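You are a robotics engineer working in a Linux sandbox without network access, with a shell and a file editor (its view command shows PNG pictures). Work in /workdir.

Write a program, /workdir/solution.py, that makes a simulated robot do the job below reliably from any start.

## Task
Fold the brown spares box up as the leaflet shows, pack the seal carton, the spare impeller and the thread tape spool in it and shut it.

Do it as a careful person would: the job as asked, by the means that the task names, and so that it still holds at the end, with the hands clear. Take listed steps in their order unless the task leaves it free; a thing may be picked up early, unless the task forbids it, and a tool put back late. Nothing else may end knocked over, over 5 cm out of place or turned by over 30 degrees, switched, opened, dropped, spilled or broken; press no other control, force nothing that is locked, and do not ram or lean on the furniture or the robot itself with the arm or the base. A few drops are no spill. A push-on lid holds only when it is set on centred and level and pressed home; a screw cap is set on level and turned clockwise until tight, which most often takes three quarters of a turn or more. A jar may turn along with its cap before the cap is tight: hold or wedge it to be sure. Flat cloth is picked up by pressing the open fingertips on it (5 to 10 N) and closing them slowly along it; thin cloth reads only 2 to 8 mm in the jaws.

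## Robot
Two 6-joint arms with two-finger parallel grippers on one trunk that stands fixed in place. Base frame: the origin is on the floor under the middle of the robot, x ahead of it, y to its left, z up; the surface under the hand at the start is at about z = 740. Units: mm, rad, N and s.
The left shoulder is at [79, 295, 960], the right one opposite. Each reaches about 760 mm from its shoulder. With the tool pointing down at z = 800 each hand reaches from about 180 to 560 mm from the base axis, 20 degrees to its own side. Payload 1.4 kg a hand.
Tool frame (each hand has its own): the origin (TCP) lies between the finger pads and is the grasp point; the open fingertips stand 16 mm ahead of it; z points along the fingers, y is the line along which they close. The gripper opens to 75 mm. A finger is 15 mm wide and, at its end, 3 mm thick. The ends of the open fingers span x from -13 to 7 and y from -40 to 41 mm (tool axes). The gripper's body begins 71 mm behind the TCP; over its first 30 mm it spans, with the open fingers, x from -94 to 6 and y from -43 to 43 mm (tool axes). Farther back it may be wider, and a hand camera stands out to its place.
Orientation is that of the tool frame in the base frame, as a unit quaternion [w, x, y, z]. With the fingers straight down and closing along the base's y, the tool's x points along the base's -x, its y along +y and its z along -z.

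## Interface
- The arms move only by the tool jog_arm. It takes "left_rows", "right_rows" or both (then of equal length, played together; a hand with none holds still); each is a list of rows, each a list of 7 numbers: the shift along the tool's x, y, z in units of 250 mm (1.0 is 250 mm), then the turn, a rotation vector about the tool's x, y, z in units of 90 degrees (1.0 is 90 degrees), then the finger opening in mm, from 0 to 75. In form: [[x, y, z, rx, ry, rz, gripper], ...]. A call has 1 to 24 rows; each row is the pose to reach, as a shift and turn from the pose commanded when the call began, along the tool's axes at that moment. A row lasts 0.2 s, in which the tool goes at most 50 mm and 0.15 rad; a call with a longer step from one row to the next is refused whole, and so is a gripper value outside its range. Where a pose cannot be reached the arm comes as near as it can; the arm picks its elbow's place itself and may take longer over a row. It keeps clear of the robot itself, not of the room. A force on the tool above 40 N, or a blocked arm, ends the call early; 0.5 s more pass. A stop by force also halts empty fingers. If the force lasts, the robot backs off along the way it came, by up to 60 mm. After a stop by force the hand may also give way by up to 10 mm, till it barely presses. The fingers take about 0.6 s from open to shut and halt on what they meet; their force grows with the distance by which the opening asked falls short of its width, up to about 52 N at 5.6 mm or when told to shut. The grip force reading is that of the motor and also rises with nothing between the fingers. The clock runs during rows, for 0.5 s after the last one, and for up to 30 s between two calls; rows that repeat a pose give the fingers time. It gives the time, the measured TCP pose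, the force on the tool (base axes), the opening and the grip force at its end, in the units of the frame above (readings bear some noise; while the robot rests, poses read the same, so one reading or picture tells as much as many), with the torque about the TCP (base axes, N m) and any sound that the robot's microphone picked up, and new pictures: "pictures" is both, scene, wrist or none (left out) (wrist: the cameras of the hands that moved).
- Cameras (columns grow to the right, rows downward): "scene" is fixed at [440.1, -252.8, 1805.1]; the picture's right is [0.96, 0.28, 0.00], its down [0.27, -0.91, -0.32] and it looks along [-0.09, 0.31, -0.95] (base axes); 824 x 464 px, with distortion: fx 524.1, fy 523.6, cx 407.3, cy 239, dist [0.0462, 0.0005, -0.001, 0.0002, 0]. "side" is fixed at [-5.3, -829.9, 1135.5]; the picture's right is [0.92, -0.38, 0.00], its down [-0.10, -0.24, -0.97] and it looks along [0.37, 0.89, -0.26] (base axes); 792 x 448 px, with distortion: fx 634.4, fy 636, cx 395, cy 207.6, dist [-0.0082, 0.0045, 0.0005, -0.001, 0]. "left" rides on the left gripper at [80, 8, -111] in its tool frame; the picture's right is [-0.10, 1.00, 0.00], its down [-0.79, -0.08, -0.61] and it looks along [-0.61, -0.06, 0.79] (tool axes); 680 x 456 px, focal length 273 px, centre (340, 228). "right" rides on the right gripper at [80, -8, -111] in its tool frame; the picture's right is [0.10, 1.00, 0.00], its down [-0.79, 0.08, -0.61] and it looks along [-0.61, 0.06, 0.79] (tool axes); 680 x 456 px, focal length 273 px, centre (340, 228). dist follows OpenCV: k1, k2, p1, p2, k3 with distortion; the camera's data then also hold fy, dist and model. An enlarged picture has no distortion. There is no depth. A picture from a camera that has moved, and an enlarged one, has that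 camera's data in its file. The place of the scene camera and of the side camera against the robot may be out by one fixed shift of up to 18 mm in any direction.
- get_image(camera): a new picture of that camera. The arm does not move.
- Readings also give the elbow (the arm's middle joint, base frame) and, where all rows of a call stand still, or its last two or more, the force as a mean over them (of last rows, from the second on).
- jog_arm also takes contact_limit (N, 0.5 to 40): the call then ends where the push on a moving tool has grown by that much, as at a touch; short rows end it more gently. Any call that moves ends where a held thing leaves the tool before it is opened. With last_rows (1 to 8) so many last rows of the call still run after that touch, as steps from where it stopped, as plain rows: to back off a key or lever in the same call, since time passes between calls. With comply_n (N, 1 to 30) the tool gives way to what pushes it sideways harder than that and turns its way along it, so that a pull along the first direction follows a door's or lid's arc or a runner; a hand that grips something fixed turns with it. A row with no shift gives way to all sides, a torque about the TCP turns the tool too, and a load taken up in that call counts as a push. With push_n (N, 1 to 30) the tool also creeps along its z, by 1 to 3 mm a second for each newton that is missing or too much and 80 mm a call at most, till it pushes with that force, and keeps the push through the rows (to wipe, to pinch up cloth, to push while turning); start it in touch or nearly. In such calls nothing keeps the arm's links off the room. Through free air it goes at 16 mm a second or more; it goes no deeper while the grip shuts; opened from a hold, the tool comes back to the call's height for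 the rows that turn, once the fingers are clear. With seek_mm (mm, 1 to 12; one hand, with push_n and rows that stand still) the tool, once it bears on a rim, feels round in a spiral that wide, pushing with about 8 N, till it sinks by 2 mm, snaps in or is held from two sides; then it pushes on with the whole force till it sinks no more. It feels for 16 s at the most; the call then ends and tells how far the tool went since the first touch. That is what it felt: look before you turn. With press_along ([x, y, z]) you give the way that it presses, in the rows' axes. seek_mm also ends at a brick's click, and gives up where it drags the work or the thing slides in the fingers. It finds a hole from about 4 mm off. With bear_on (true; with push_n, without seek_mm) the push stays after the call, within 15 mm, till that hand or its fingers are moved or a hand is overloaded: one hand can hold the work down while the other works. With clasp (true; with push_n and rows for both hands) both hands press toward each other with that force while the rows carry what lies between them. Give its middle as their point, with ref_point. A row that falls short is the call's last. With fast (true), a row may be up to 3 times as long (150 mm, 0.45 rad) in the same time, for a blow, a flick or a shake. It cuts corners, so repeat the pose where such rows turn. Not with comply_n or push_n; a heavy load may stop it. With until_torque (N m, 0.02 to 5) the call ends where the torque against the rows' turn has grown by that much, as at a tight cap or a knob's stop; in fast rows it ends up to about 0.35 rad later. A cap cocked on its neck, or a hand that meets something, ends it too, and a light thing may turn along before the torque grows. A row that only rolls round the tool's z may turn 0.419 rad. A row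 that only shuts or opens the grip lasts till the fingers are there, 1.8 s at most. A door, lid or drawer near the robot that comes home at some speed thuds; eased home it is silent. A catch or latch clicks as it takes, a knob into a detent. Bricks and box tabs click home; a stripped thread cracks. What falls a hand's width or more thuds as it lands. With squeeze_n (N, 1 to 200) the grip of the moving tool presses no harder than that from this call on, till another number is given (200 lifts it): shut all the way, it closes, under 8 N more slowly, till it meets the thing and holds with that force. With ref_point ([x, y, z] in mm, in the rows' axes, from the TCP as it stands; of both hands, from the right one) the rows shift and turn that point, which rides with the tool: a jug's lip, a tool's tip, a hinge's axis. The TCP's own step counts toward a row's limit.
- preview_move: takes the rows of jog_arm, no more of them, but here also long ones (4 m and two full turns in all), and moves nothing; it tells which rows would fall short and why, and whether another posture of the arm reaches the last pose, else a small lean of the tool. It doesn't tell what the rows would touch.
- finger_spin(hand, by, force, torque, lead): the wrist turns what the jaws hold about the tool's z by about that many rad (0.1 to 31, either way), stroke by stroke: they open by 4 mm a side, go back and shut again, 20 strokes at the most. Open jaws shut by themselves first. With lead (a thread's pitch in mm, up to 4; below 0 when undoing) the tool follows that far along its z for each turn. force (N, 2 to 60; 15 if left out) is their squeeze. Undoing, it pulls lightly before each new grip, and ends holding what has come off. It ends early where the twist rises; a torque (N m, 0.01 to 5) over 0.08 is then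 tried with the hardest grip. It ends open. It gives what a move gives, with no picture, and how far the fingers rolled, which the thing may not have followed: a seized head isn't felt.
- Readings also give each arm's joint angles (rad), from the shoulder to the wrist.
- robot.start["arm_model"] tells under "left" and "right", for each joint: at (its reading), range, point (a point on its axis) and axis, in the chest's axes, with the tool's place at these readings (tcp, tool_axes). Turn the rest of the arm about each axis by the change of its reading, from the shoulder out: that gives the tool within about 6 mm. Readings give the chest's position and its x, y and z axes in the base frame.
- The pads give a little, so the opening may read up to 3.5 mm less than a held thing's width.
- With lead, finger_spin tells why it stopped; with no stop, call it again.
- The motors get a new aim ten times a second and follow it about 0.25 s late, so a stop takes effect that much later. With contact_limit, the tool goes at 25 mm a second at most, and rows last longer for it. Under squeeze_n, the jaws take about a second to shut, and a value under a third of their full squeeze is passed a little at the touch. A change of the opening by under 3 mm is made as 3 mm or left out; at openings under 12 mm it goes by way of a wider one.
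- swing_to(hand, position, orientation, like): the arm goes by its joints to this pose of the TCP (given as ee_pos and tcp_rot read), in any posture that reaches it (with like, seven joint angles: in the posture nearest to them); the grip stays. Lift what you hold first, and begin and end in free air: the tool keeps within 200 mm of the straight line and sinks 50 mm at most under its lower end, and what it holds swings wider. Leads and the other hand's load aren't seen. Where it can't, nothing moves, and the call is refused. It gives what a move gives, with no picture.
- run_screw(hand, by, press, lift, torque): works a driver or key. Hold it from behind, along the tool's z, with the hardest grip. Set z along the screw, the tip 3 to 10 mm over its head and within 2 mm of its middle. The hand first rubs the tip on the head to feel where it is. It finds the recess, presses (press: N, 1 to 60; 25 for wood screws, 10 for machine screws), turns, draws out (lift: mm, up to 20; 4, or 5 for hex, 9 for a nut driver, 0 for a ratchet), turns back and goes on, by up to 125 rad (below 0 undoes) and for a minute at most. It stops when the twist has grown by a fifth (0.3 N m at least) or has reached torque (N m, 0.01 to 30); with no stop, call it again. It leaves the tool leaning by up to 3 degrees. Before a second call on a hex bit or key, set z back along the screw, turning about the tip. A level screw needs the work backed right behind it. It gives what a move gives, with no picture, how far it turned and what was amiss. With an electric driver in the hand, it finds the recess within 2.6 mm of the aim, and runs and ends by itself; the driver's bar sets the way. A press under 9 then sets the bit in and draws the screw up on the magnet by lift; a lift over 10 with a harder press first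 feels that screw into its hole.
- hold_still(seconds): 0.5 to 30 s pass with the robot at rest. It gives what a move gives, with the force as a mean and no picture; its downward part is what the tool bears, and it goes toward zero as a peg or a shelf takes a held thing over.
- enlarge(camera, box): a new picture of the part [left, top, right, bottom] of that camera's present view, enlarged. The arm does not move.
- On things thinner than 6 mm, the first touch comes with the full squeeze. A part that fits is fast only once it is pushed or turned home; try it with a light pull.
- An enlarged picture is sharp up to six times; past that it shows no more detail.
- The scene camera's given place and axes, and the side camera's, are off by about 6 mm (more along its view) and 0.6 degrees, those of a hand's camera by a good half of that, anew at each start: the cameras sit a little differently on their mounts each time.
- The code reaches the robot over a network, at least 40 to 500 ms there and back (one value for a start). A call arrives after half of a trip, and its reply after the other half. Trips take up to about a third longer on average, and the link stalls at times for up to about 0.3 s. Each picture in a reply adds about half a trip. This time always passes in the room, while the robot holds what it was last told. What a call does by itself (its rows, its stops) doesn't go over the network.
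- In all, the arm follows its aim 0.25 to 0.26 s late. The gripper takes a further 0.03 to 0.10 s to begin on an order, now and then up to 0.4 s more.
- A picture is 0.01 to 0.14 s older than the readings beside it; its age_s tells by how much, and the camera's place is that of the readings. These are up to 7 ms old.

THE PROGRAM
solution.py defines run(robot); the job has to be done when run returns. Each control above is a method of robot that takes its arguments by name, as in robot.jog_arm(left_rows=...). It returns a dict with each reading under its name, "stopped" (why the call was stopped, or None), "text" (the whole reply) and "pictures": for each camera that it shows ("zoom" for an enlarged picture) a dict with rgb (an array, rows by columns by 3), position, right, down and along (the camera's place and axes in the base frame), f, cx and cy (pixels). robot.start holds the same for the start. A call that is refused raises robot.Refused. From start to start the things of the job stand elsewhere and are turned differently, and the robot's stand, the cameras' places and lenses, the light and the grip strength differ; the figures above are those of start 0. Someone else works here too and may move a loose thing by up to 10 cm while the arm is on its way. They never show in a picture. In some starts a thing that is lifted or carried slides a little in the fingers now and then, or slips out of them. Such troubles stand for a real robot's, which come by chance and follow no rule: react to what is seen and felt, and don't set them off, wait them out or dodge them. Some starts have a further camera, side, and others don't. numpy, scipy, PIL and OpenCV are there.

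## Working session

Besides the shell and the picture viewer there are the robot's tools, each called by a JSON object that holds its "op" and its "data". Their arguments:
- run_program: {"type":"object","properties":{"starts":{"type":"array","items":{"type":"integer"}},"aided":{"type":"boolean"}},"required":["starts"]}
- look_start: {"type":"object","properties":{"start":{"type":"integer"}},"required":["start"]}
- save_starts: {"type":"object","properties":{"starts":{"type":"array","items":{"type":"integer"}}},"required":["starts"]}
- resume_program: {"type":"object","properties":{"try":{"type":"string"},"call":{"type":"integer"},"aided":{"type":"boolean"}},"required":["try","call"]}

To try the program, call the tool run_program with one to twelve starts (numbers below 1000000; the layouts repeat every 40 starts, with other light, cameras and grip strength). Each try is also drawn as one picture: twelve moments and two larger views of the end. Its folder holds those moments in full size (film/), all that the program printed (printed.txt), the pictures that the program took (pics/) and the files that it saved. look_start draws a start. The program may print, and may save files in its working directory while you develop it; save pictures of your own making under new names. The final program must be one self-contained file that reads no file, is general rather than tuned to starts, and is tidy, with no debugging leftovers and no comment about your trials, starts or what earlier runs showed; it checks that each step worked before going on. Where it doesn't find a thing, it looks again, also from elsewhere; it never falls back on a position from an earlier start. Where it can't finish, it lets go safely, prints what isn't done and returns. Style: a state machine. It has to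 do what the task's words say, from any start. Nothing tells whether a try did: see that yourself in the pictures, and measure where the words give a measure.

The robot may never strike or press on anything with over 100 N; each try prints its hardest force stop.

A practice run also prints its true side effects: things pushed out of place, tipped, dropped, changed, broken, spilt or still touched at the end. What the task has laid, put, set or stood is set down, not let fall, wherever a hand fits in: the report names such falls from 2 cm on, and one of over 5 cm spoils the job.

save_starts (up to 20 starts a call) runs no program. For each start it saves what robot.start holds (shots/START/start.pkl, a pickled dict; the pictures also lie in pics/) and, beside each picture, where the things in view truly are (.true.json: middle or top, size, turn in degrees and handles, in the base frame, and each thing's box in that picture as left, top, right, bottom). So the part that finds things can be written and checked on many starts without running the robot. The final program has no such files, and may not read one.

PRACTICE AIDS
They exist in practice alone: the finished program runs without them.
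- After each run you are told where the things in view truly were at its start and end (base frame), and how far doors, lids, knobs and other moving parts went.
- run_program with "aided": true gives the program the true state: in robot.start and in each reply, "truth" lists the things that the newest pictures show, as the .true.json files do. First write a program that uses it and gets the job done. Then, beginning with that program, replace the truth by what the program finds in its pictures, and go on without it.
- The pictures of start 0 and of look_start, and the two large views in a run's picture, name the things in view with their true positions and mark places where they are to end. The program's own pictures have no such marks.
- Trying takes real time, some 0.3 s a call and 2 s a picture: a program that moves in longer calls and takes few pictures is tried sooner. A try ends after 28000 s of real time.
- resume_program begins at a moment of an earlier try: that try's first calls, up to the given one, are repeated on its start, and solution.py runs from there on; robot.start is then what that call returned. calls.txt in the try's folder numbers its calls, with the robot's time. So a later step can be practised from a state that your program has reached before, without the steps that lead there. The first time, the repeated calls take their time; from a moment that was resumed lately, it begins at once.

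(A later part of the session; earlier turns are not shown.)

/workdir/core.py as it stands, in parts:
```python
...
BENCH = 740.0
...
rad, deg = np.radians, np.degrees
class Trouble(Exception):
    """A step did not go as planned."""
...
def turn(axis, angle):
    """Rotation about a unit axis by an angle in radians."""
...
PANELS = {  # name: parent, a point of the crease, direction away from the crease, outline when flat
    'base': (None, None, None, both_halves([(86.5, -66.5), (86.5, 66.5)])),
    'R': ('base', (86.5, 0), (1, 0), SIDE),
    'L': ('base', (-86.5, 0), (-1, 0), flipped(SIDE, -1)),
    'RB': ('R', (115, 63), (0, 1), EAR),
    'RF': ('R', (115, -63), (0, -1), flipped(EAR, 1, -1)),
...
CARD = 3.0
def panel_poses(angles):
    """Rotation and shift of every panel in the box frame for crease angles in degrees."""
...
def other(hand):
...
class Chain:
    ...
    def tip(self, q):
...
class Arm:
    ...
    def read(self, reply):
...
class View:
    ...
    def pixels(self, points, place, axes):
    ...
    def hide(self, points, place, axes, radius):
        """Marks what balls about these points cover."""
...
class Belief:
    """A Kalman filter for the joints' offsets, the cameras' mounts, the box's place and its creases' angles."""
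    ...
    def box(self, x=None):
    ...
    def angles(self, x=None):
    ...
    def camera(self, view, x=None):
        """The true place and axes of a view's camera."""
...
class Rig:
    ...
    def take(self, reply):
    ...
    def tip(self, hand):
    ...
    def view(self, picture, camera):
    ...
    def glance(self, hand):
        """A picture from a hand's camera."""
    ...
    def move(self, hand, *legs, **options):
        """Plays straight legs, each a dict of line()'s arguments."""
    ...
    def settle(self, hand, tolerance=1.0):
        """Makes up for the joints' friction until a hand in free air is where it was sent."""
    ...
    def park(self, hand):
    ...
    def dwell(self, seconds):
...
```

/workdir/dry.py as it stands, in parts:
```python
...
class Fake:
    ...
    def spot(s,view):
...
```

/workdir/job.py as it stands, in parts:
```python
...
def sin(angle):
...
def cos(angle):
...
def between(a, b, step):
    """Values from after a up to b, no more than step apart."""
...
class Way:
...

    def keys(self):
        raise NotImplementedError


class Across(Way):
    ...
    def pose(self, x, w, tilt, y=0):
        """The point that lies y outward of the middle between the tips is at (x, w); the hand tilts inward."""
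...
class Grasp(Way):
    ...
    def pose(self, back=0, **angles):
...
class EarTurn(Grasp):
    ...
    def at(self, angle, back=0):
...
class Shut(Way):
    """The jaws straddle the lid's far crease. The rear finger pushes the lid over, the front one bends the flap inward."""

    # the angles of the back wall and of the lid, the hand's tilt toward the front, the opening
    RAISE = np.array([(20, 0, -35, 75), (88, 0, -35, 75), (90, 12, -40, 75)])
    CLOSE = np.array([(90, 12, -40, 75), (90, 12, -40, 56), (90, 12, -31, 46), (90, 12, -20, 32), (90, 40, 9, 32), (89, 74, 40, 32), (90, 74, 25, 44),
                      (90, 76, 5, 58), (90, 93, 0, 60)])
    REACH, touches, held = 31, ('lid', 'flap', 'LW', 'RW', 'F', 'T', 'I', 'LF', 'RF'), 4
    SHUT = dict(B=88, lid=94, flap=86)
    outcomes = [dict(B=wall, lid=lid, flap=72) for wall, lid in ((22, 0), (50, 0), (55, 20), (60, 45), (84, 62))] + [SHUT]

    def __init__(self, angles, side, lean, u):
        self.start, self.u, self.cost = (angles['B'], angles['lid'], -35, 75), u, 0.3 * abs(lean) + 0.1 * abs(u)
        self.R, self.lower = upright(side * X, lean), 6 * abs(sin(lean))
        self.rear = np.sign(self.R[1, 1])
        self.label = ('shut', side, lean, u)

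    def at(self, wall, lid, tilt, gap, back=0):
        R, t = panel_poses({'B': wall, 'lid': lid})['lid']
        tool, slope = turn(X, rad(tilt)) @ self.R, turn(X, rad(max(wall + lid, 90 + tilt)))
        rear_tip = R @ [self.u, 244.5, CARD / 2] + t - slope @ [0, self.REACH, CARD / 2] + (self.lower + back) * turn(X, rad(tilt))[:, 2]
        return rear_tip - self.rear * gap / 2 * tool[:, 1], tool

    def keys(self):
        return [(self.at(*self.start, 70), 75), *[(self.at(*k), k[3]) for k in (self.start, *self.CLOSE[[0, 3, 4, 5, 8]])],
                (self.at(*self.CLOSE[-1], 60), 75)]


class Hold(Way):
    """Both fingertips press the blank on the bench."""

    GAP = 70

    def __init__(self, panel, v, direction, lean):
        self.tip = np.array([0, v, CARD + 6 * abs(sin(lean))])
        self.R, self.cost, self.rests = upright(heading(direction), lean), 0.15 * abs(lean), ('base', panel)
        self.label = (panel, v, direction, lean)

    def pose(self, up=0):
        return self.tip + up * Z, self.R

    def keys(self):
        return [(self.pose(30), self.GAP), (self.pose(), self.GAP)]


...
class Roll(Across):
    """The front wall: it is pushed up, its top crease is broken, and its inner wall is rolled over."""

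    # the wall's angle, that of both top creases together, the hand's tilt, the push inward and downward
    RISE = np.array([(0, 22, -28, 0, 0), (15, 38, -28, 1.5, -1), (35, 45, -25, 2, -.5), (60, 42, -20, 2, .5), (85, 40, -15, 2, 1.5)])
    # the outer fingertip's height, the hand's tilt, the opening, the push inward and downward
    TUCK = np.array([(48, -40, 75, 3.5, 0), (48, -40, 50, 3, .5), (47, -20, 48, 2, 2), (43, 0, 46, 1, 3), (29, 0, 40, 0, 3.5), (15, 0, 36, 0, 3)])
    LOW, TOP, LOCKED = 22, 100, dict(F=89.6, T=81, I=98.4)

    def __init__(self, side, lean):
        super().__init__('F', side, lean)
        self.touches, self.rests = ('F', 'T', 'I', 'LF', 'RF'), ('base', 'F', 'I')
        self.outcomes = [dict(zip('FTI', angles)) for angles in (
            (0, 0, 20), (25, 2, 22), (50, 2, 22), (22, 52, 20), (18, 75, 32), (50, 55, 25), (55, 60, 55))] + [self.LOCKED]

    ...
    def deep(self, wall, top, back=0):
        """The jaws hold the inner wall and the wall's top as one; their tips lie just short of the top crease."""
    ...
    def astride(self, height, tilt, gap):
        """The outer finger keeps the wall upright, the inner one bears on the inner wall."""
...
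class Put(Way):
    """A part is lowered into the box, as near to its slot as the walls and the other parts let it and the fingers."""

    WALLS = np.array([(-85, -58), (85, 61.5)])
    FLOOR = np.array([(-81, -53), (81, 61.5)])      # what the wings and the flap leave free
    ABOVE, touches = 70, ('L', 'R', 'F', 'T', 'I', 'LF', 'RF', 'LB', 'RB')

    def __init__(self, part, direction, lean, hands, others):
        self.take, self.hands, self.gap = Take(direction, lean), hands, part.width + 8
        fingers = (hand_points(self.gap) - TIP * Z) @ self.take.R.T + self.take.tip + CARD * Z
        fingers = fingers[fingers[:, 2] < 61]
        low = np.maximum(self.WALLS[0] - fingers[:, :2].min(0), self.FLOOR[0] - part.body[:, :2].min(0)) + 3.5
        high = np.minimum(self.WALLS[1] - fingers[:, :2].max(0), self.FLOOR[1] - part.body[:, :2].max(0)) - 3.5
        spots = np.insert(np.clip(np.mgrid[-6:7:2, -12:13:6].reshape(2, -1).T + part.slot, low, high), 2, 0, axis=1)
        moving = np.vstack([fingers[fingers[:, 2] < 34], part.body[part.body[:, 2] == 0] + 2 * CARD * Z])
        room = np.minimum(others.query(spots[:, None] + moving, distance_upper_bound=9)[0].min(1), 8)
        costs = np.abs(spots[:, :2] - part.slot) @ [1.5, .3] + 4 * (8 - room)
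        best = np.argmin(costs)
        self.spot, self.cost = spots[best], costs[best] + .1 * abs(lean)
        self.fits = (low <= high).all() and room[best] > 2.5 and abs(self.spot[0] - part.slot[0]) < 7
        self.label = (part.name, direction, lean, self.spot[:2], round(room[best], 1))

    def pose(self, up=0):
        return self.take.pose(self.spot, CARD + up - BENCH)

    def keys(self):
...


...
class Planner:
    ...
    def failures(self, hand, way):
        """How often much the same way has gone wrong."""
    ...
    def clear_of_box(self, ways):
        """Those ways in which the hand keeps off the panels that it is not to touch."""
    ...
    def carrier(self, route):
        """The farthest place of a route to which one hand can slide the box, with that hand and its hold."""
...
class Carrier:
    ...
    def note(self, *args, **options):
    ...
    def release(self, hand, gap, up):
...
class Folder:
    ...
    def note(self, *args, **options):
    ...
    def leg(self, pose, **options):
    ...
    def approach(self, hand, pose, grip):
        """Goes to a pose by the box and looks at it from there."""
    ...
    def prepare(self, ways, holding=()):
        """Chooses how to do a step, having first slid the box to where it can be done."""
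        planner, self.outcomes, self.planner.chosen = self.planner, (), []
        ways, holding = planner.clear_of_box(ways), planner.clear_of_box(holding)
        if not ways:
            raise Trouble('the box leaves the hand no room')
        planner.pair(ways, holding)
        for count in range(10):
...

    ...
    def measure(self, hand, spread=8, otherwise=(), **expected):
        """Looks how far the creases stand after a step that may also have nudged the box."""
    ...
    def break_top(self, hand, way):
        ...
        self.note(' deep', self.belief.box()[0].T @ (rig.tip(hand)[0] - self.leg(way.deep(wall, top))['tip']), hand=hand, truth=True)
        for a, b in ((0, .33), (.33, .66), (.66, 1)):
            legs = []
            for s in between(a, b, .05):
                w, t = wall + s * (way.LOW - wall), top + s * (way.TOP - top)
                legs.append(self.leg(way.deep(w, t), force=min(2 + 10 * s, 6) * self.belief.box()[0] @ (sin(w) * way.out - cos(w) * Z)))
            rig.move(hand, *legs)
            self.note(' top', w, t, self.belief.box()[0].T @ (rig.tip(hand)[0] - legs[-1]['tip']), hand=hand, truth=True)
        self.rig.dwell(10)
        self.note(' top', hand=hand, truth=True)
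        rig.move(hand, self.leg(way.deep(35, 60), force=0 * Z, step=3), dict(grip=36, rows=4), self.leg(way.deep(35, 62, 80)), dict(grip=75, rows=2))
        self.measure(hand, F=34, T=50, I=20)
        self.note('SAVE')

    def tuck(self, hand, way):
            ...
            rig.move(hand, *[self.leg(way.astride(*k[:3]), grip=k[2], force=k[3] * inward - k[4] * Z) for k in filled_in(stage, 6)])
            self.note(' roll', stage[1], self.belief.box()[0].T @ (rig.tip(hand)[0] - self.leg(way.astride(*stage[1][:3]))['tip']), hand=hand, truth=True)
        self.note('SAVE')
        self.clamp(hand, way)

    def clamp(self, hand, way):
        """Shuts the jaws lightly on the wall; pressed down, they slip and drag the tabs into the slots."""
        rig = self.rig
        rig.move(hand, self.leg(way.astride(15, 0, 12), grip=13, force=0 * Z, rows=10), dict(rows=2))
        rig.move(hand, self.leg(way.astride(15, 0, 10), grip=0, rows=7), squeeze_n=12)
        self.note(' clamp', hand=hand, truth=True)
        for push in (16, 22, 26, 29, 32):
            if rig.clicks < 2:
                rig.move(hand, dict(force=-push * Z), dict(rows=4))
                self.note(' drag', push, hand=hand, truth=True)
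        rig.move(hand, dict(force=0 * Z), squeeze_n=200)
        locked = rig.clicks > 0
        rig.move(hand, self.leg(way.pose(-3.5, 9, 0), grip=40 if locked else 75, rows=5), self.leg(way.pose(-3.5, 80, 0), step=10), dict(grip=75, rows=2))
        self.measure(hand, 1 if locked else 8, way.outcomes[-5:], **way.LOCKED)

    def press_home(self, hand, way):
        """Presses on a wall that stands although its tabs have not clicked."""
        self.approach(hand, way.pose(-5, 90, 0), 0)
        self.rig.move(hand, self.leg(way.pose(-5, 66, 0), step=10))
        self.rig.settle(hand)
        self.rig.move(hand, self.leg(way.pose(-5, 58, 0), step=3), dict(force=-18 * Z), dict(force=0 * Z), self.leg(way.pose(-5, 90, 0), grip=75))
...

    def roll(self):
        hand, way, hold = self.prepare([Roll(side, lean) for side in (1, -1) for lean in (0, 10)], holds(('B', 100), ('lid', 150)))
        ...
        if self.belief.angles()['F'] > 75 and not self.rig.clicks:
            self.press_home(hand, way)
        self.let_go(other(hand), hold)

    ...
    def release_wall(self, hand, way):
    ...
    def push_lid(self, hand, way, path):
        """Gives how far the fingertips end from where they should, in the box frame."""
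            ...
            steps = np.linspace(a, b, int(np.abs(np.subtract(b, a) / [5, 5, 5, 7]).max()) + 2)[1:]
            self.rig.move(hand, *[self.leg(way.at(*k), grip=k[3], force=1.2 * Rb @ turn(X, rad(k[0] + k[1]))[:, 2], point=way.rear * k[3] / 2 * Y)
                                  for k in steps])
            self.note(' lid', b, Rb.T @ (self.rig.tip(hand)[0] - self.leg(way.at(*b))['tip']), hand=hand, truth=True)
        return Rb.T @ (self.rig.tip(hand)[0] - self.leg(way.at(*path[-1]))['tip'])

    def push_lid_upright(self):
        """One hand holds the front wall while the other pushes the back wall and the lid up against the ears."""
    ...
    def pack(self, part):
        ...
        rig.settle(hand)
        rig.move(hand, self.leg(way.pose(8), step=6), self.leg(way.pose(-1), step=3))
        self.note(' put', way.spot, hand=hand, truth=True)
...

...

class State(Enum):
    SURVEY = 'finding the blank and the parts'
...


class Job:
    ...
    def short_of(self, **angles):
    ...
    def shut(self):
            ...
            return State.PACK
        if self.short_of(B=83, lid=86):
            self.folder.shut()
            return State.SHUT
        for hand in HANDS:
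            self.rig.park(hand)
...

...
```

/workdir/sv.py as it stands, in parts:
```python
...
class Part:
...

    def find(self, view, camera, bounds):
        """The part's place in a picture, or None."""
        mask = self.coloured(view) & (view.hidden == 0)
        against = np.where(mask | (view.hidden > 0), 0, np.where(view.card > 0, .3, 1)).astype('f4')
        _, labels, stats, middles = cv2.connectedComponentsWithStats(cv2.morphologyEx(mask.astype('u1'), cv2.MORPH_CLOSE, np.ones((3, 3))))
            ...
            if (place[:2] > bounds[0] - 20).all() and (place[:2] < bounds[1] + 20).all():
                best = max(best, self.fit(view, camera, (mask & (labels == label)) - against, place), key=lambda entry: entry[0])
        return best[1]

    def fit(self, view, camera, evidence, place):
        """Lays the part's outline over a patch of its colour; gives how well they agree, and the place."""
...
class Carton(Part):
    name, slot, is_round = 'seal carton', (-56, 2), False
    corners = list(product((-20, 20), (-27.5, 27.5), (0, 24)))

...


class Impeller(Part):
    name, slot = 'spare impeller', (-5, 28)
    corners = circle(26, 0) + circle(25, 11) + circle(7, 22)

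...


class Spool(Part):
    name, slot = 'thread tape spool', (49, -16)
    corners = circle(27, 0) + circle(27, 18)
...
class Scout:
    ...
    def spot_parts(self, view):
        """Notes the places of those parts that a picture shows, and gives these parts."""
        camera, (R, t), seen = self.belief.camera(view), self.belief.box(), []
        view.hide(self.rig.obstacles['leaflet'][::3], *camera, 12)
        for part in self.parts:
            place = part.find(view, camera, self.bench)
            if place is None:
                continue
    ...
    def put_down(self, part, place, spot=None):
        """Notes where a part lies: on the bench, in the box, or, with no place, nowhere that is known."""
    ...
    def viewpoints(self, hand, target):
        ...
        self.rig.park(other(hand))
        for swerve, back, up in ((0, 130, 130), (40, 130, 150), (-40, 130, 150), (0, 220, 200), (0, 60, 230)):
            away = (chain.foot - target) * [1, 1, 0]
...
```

View /workdir/m.png

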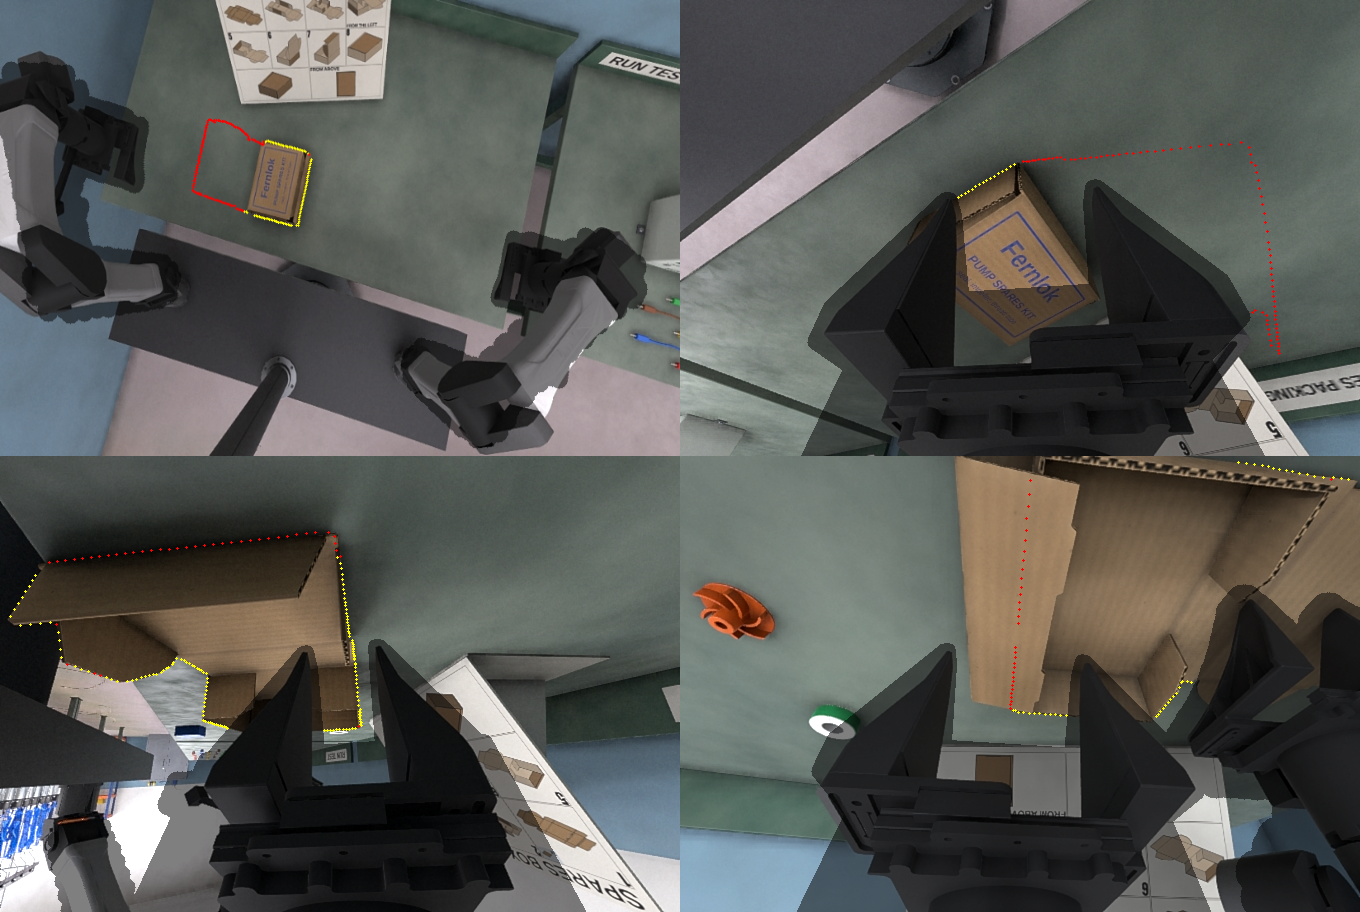

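```bash
cd /workdir; cp job.py job_v3.py; cp sv.py sv_v3.py; python - <<'E'
s=open('job.py').read()
def rep(a,b,cnt=1):
    global s
    assert s.count(a)>=1,a
    s=s.replace(a,b)
def cut(a,b,new):
    global s
    i=s.index(a); j=s.index(b,i); s=s[:i]+new+s[j:]
cut("    def clamp(self, hand, way):","    def roll(self):",'''    def clamp(self, hand, way):
        """Squeezes the inner wall over its slots. The jaws then take a light hold; pressed down, they slip and drag the tabs in."""
        rig = self.rig
        rig.move(hand, self.leg(way.astride(9, 0, 12), grip=12, force=0 * Z, rows=10), dict(rows=2))
        self.note(' clamp', hand=hand, truth=True)
        for squeeze in (12, 18):
            if rig.clicks:
                break
            rig.move(hand, dict(grip=15, rows=3), self.leg(way.astride(16, 0, 12), rows=3), squeeze_n=200)
            rig.move(hand, dict(grip=0, rows=7), squeeze_n=squeeze)
            for push in (16, 22, 26, 29, 32):
                if not rig.clicks:
                    rig.move(hand, dict(force=-push * Z), dict(rows=4))
            self.note(' drag', squeeze, rig.arms[hand].force[2], hand=hand, truth=True)
            rig.move(hand, dict(force=0 * Z))
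        rig.move(hand, self.leg(way.pose(-3.5, 12, 0), grip=40 if rig.clicks else 75, rows=5), self.leg(way.pose(-3.5, 80, 0), step=10),
                 dict(grip=75, rows=2), squeeze_n=200)
        self.measure(hand, 1 if rig.clicks else 8, way.outcomes[-5:], **way.LOCKED)

''')
rep("""            self.press_home(hand, way)
""","""            self.approach(hand, way.pose(-3.5, 80, 0), 75)
            self.rig.move(hand, self.leg(way.pose(-3.5, 9, 0), grip=36, step=10))
            self.clamp(hand, way)
""")
rep("(15, 0, 36, 0, 3)])","(9, 0, 36, 0, 3)])")
rep("""            self.note(' roll', stage[1], self.belief.box()[0].T @ (rig.tip(hand)[0] - self.leg(way.astride(*stage[1][:3]))['tip']), hand=hand, truth=True)
        self.note('SAVE')
""","""        self.note(' roll', self.belief.box()[0].T @ (rig.tip(hand)[0] - self.leg(way.astride(*way.TUCK[-1, :3]))['tip']), hand=hand, truth=True)
""")
cut("        for a, b in ((0, .33), (.33, .66), (.66, 1)):","        self.rig.dwell(10)","""        legs = []
        for s in between(0, 1, .05):
            w, t = wall + s * (way.LOW - wall), top + s * (way.TOP - top)
            legs.append(self.leg(way.deep(w, t), force=min(2 + 10 * s, 6) * self.belief.box()[0] @ (sin(w) * way.out - cos(w) * Z)))
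        rig.move(hand, *legs)
""")
rep("""        self.measure(hand, F=34, T=50, I=20)
        self.note('SAVE')
""","""        self.measure(hand, F=34, T=50, I=20)
""")
rep("""        ways, holding = planner.clear_of_box(ways), planner.clear_of_box(holding)
        if not ways:
""","""        wanted, ways, holding = len(holding), planner.clear_of_box(ways), planner.clear_of_box(holding)
        if not ways or wanted and not holding:
""")
# packing
rep("costs = np.abs(spots[:, :2] - part.slot) @ [1.5, .3] + 4 * (8 - room)","costs = np.abs(spots[:, :2] - part.slot) @ [1.2, .7] + 4 * (8 - room)")
rep("np.mgrid[-6:7:2, -12:13:6]","np.mgrid[-8:9:2, -12:13:6]")
rep("abs(self.spot[0] - part.slot[0]) < 7\n","abs(self.spot[0] - part.slot[0]) < 9\n        self.final = np.array([np.clip(self.spot[0], *np.array([-1, 1]) * (self.CLEAR - part.body[:, 0].max())), *self.spot[1:]])\n")
rep("    ABOVE, touches = 70, ('L',","    CLEAR = 72                                      # a part is edged this far from the middle, well out of the wings' way\n    ABOVE, touches = 70, ('L',")
rep("""    def pose(self, up=0):
        return self.take.pose(self.spot, CARD + up - BENCH)
""","""    def pose(self, up=0, spot=None):
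        return self.take.pose(self.spot if spot is None else spot, CARD + up - BENCH)
""")
cut("        rig.move(hand, self.leg(way.pose(8), step=6), self.leg(way.pose(-1), step=3))","class State(Enum)",'''        rig.move(hand, self.leg(way.pose(5), step=6), self.leg(way.pose(4, way.final), step=3))
        rig.settle(hand, 2)
        rig.move(hand, self.leg(way.pose(-1, way.final), step=3))
        self.note(' put', part.name, way.final, hand=hand, truth=True)
        carrier.release(hand, way.gap, way.ABOVE)
        rig.move(hand, dict(grip=75, rows=2))
        R, t = self.belief.box()
        scout.put_down(part, (R @ way.final + t) * [1, 1, 0] + self.belief.x[Belief.BOX][2] * Z, way.final)
        if part not in scout.spot_parts(rig.glance(hand)):
            scout.put_down(part, None)
        self.note(' packed', part.name, part.spot, truth=True)

    def shut(self):
        rig = self.rig
        hand, way, hold = self.push_lid_upright()
        path = way.CLOSE.copy()
        too_high = self.push_lid(hand, way, path[:4])[2]        # then the jaws lie nearer to the crease and have to shut further
        path[4:7, 3] = np.clip(path[3, 3] - 1.3 * too_high - 2 * self.planner.failures(hand, way), 22, path[3, 3])
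        self.push_lid(hand, way, path[3:5])
        self.release_wall(other(hand), hold)
        rig.park(other(hand))
        if self.push_lid(hand, way, path[4:7])[2] > 6:
            self.push_lid(hand, way, path[6:3:-1])
            raise Trouble('the flap does not go in')
        self.push_lid(hand, way, path[6:9])
        self.press_lid(hand, way)

    def press_lid(self, hand, way):
        """Holds the lid down for a while, so that its creases take a set."""
        rig, down = self.rig, way.CLOSE[-1]
        self.push_lid(hand, way, way.CLOSE[-2:])
        rig.move(hand, self.leg(way.at(*down), force=-8 * Z))
        rig.dwell(15)
        self.note(' pressed', hand=hand, truth=True)
        rig.move(hand, dict(force=0 * Z, rows=3), self.leg(way.at(*down, 12), step=2), self.leg(way.at(*down, 70), grip=75, step=6))
        self.measure(hand, 3, way.outcomes[-3:-1], **way.SHUT)

    def shut_fully(self):
        hand, way, _ = self.prepare([PressShut(self.belief.angles(), side, lean, 0) for side in (1, -1) for lean in (-12, 0, 12, 25)])
        self.approach(hand, way.at(*way.CLOSE[-2], 50), 75)
        self.press_lid(hand, way)


# ---------------------------------------------------------------- the state machine

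''')
rep("""    CLOSE = np.array([(90, 12, -40, 75), (90, 12, -40, 56), (90, 12, -31, 46), (90, 12, -20, 32), (90, 40, 9, 32), (89, 74, 40, 32), (90, 74, 25, 44),
                      (90, 76, 5, 58), (90, 93, 0, 60)])""","""    CLOSE = np.array([(90, 12, -40, 75), (90, 12, -40, 56), (90, 12, -31, 46), (90, 12, -21, 34), (90, 13, -19, 32), (90, 40, 9, 32),
                      (89, 74, 40, 32), (90, 74, 25, 44), (90, 76, 5, 58), (90, 93, 0, 60)], float)""")
rep("self.CLOSE[[0, 3, 4, 5, 8]]","self.CLOSE[[0, 4, 5, 6, 9]]")
rep("((22, 0), (50, 0), (55, 20), (60, 45), (84, 62))]","((22, 0), (50, 0), (55, 20), (60, 45), (84, 62), (87, 80))]")
rep("""class Hold(Way):""","""class PressShut(Shut):
    \"\"\"The flap is in; the lid only has to go down.\"\"\"

    def keys(self):
        return [(self.at(*self.CLOSE[-2], 50), 75), (self.at(*self.CLOSE[-1]), 60)]


class Hold(Way):""")
cut("            self.rig.move(hand, *[self.leg(way.at(*k), grip=k[3], force=1.2","            self.note(' lid'","""            self.rig.move(hand, *[self.leg(way.at(*k), grip=k[3], force=Rb @ way.push(*k), point=way.rear * k[3] / 2 * Y) for k in steps])
""")
rep("""    def keys(self):
        return [(self.at(*self.start, 70), 75)""","""    def push(self, wall, lid, tilt, gap):
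        \"\"\"The force that turns the lid, and that which keeps the jaws from riding up over the crease.\"\"\"
        return 1.2 * turn(X, rad(wall + lid))[:, 2] - np.interp(gap, [34, 46], [2.5, 0]) * turn(X, rad(tilt))[:, 2]

    def keys(self):
        return [(self.at(*self.start, 70), 75)""")
rep("""        if self.short_of(B=83, lid=86):
            self.folder.shut()
            return State.SHUT
""","""        if self.short_of(B=78, lid=74):
            self.folder.shut()
            return State.SHUT
        if self.short_of(B=83, lid=88):
            self.folder.shut_fully()
            return State.SHUT
""")
open('job.py','w').write(s)

s=open('sv.py').read()
rep("""        against = np.where(mask | (view.hidden > 0), 0, np.where(view.card > 0, .3, 1)).astype('f4')""",
"""        against = np.where(mask | (view.hidden > 0) | (screened > 0), 0, np.where(view.card > 0, .3, 1)).astype('f4')""")
rep("def find(self, view, camera, bounds):","def find(self, view, camera, bounds, screened):")
rep("""                best = max(best, self.fit(view, camera, (mask & (labels == label)) - against, place), key=lambda entry: entry[0])
""","""                score, place = self.fit(view, camera, (mask & (labels == label)) - against, place)
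                expected = self.place is not None and np.linalg.norm(place[:2] - self.place[:2]) < 25
                best = max(best, (score + .3 * (expected and score > .55), place), key=lambda entry: entry[0])
""")
rep("""        view.hide(self.rig.obstacles['leaflet'][::3], *camera, 12)
        for part in self.parts:
            place = part.find(view, camera, self.bench)
""","""        view.hide(self.rig.obstacles['leaflet'], *camera, 20)
        screened = np.zeros_like(view.hidden)       # by the walls that show their outsides
        for name, (Rp, tp) in panel_poses(self.belief.angles()).items():
            if (camera[0] - t - R @ tp) @ R @ Rp[:, 2] < 0:
                corners = (np.insert(PANELS[name][3], 2, 0, axis=1) @ Rp.T + tp) @ R.T + t
                cv2.fillPoly(screened, [view.pixels(corners, *camera).clip(-3e3, 3e3).astype('i4')], 1)
        for part in self.parts:
            place = part.find(view, camera, self.bench, screened)
""")
rep("'seal carton', (-56, 2), False","'seal carton', (-53, -4), False")
rep("'spare impeller', (-5, 28)","'spare impeller', (-3, 28)")
rep("'thread tape spool', (49, -16)","'thread tape spool', (46, -14)")
rep("((0, 130, 130), (40, 130, 150), (-40, 130, 150), (0, 220, 200), (0, 60, 230))","((0, 60, 160), (40, 110, 150), (-40, 110, 150), (0, 220, 200), (0, 60, 230))")
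open('sv.py','w').write(s)
E
cat > t10.py <<'E'
from jd import *
import json
def pic(fn):
    j=json.load(open(fn+'.json')); j['rgb']=cv2.imread(fn+'.png')[...,::-1].copy(); return j
for n,f in ((909,'961'),(869,'921')):
    J,_,ex=pickle.load(open(f'runs/079_start10/s{n}.pkl','rb'))
    v=J.rig.view(pic(f'runs/079_start10/pics/{f}_right'),'right')
    for p in J.scout.parts: p.spot=np.zeros(3)
    print([(p.name,p.spot) for p in J.scout.spot_parts(v)])
E
python t10.py; export OMP_NUM_THREADS=1; python dry.py 10
```

```text
[('spare impeller', array([-3.7, 16.4, -0.2])), ('thread tape spool', array([50.4,  4.6, -0.2]))]
[('spare impeller', array([14.3, 17.3, -0.2])), ('thread tape spool', None)]
10 R.l >(420,0,45) L.l >(400,20,35) RB.l >(380,40,5) LB.l I.l LF.r RF.r F.r flap.l >(380,40,25) RW.l >(520,0,105) LW.r >(380,160,35) RW.l >(380,200,25) shut.l >(360,180,25) impe.r cart.r >(340,140,25) spoo.r >(360,120,5) shut.l [] 365c 21s
```

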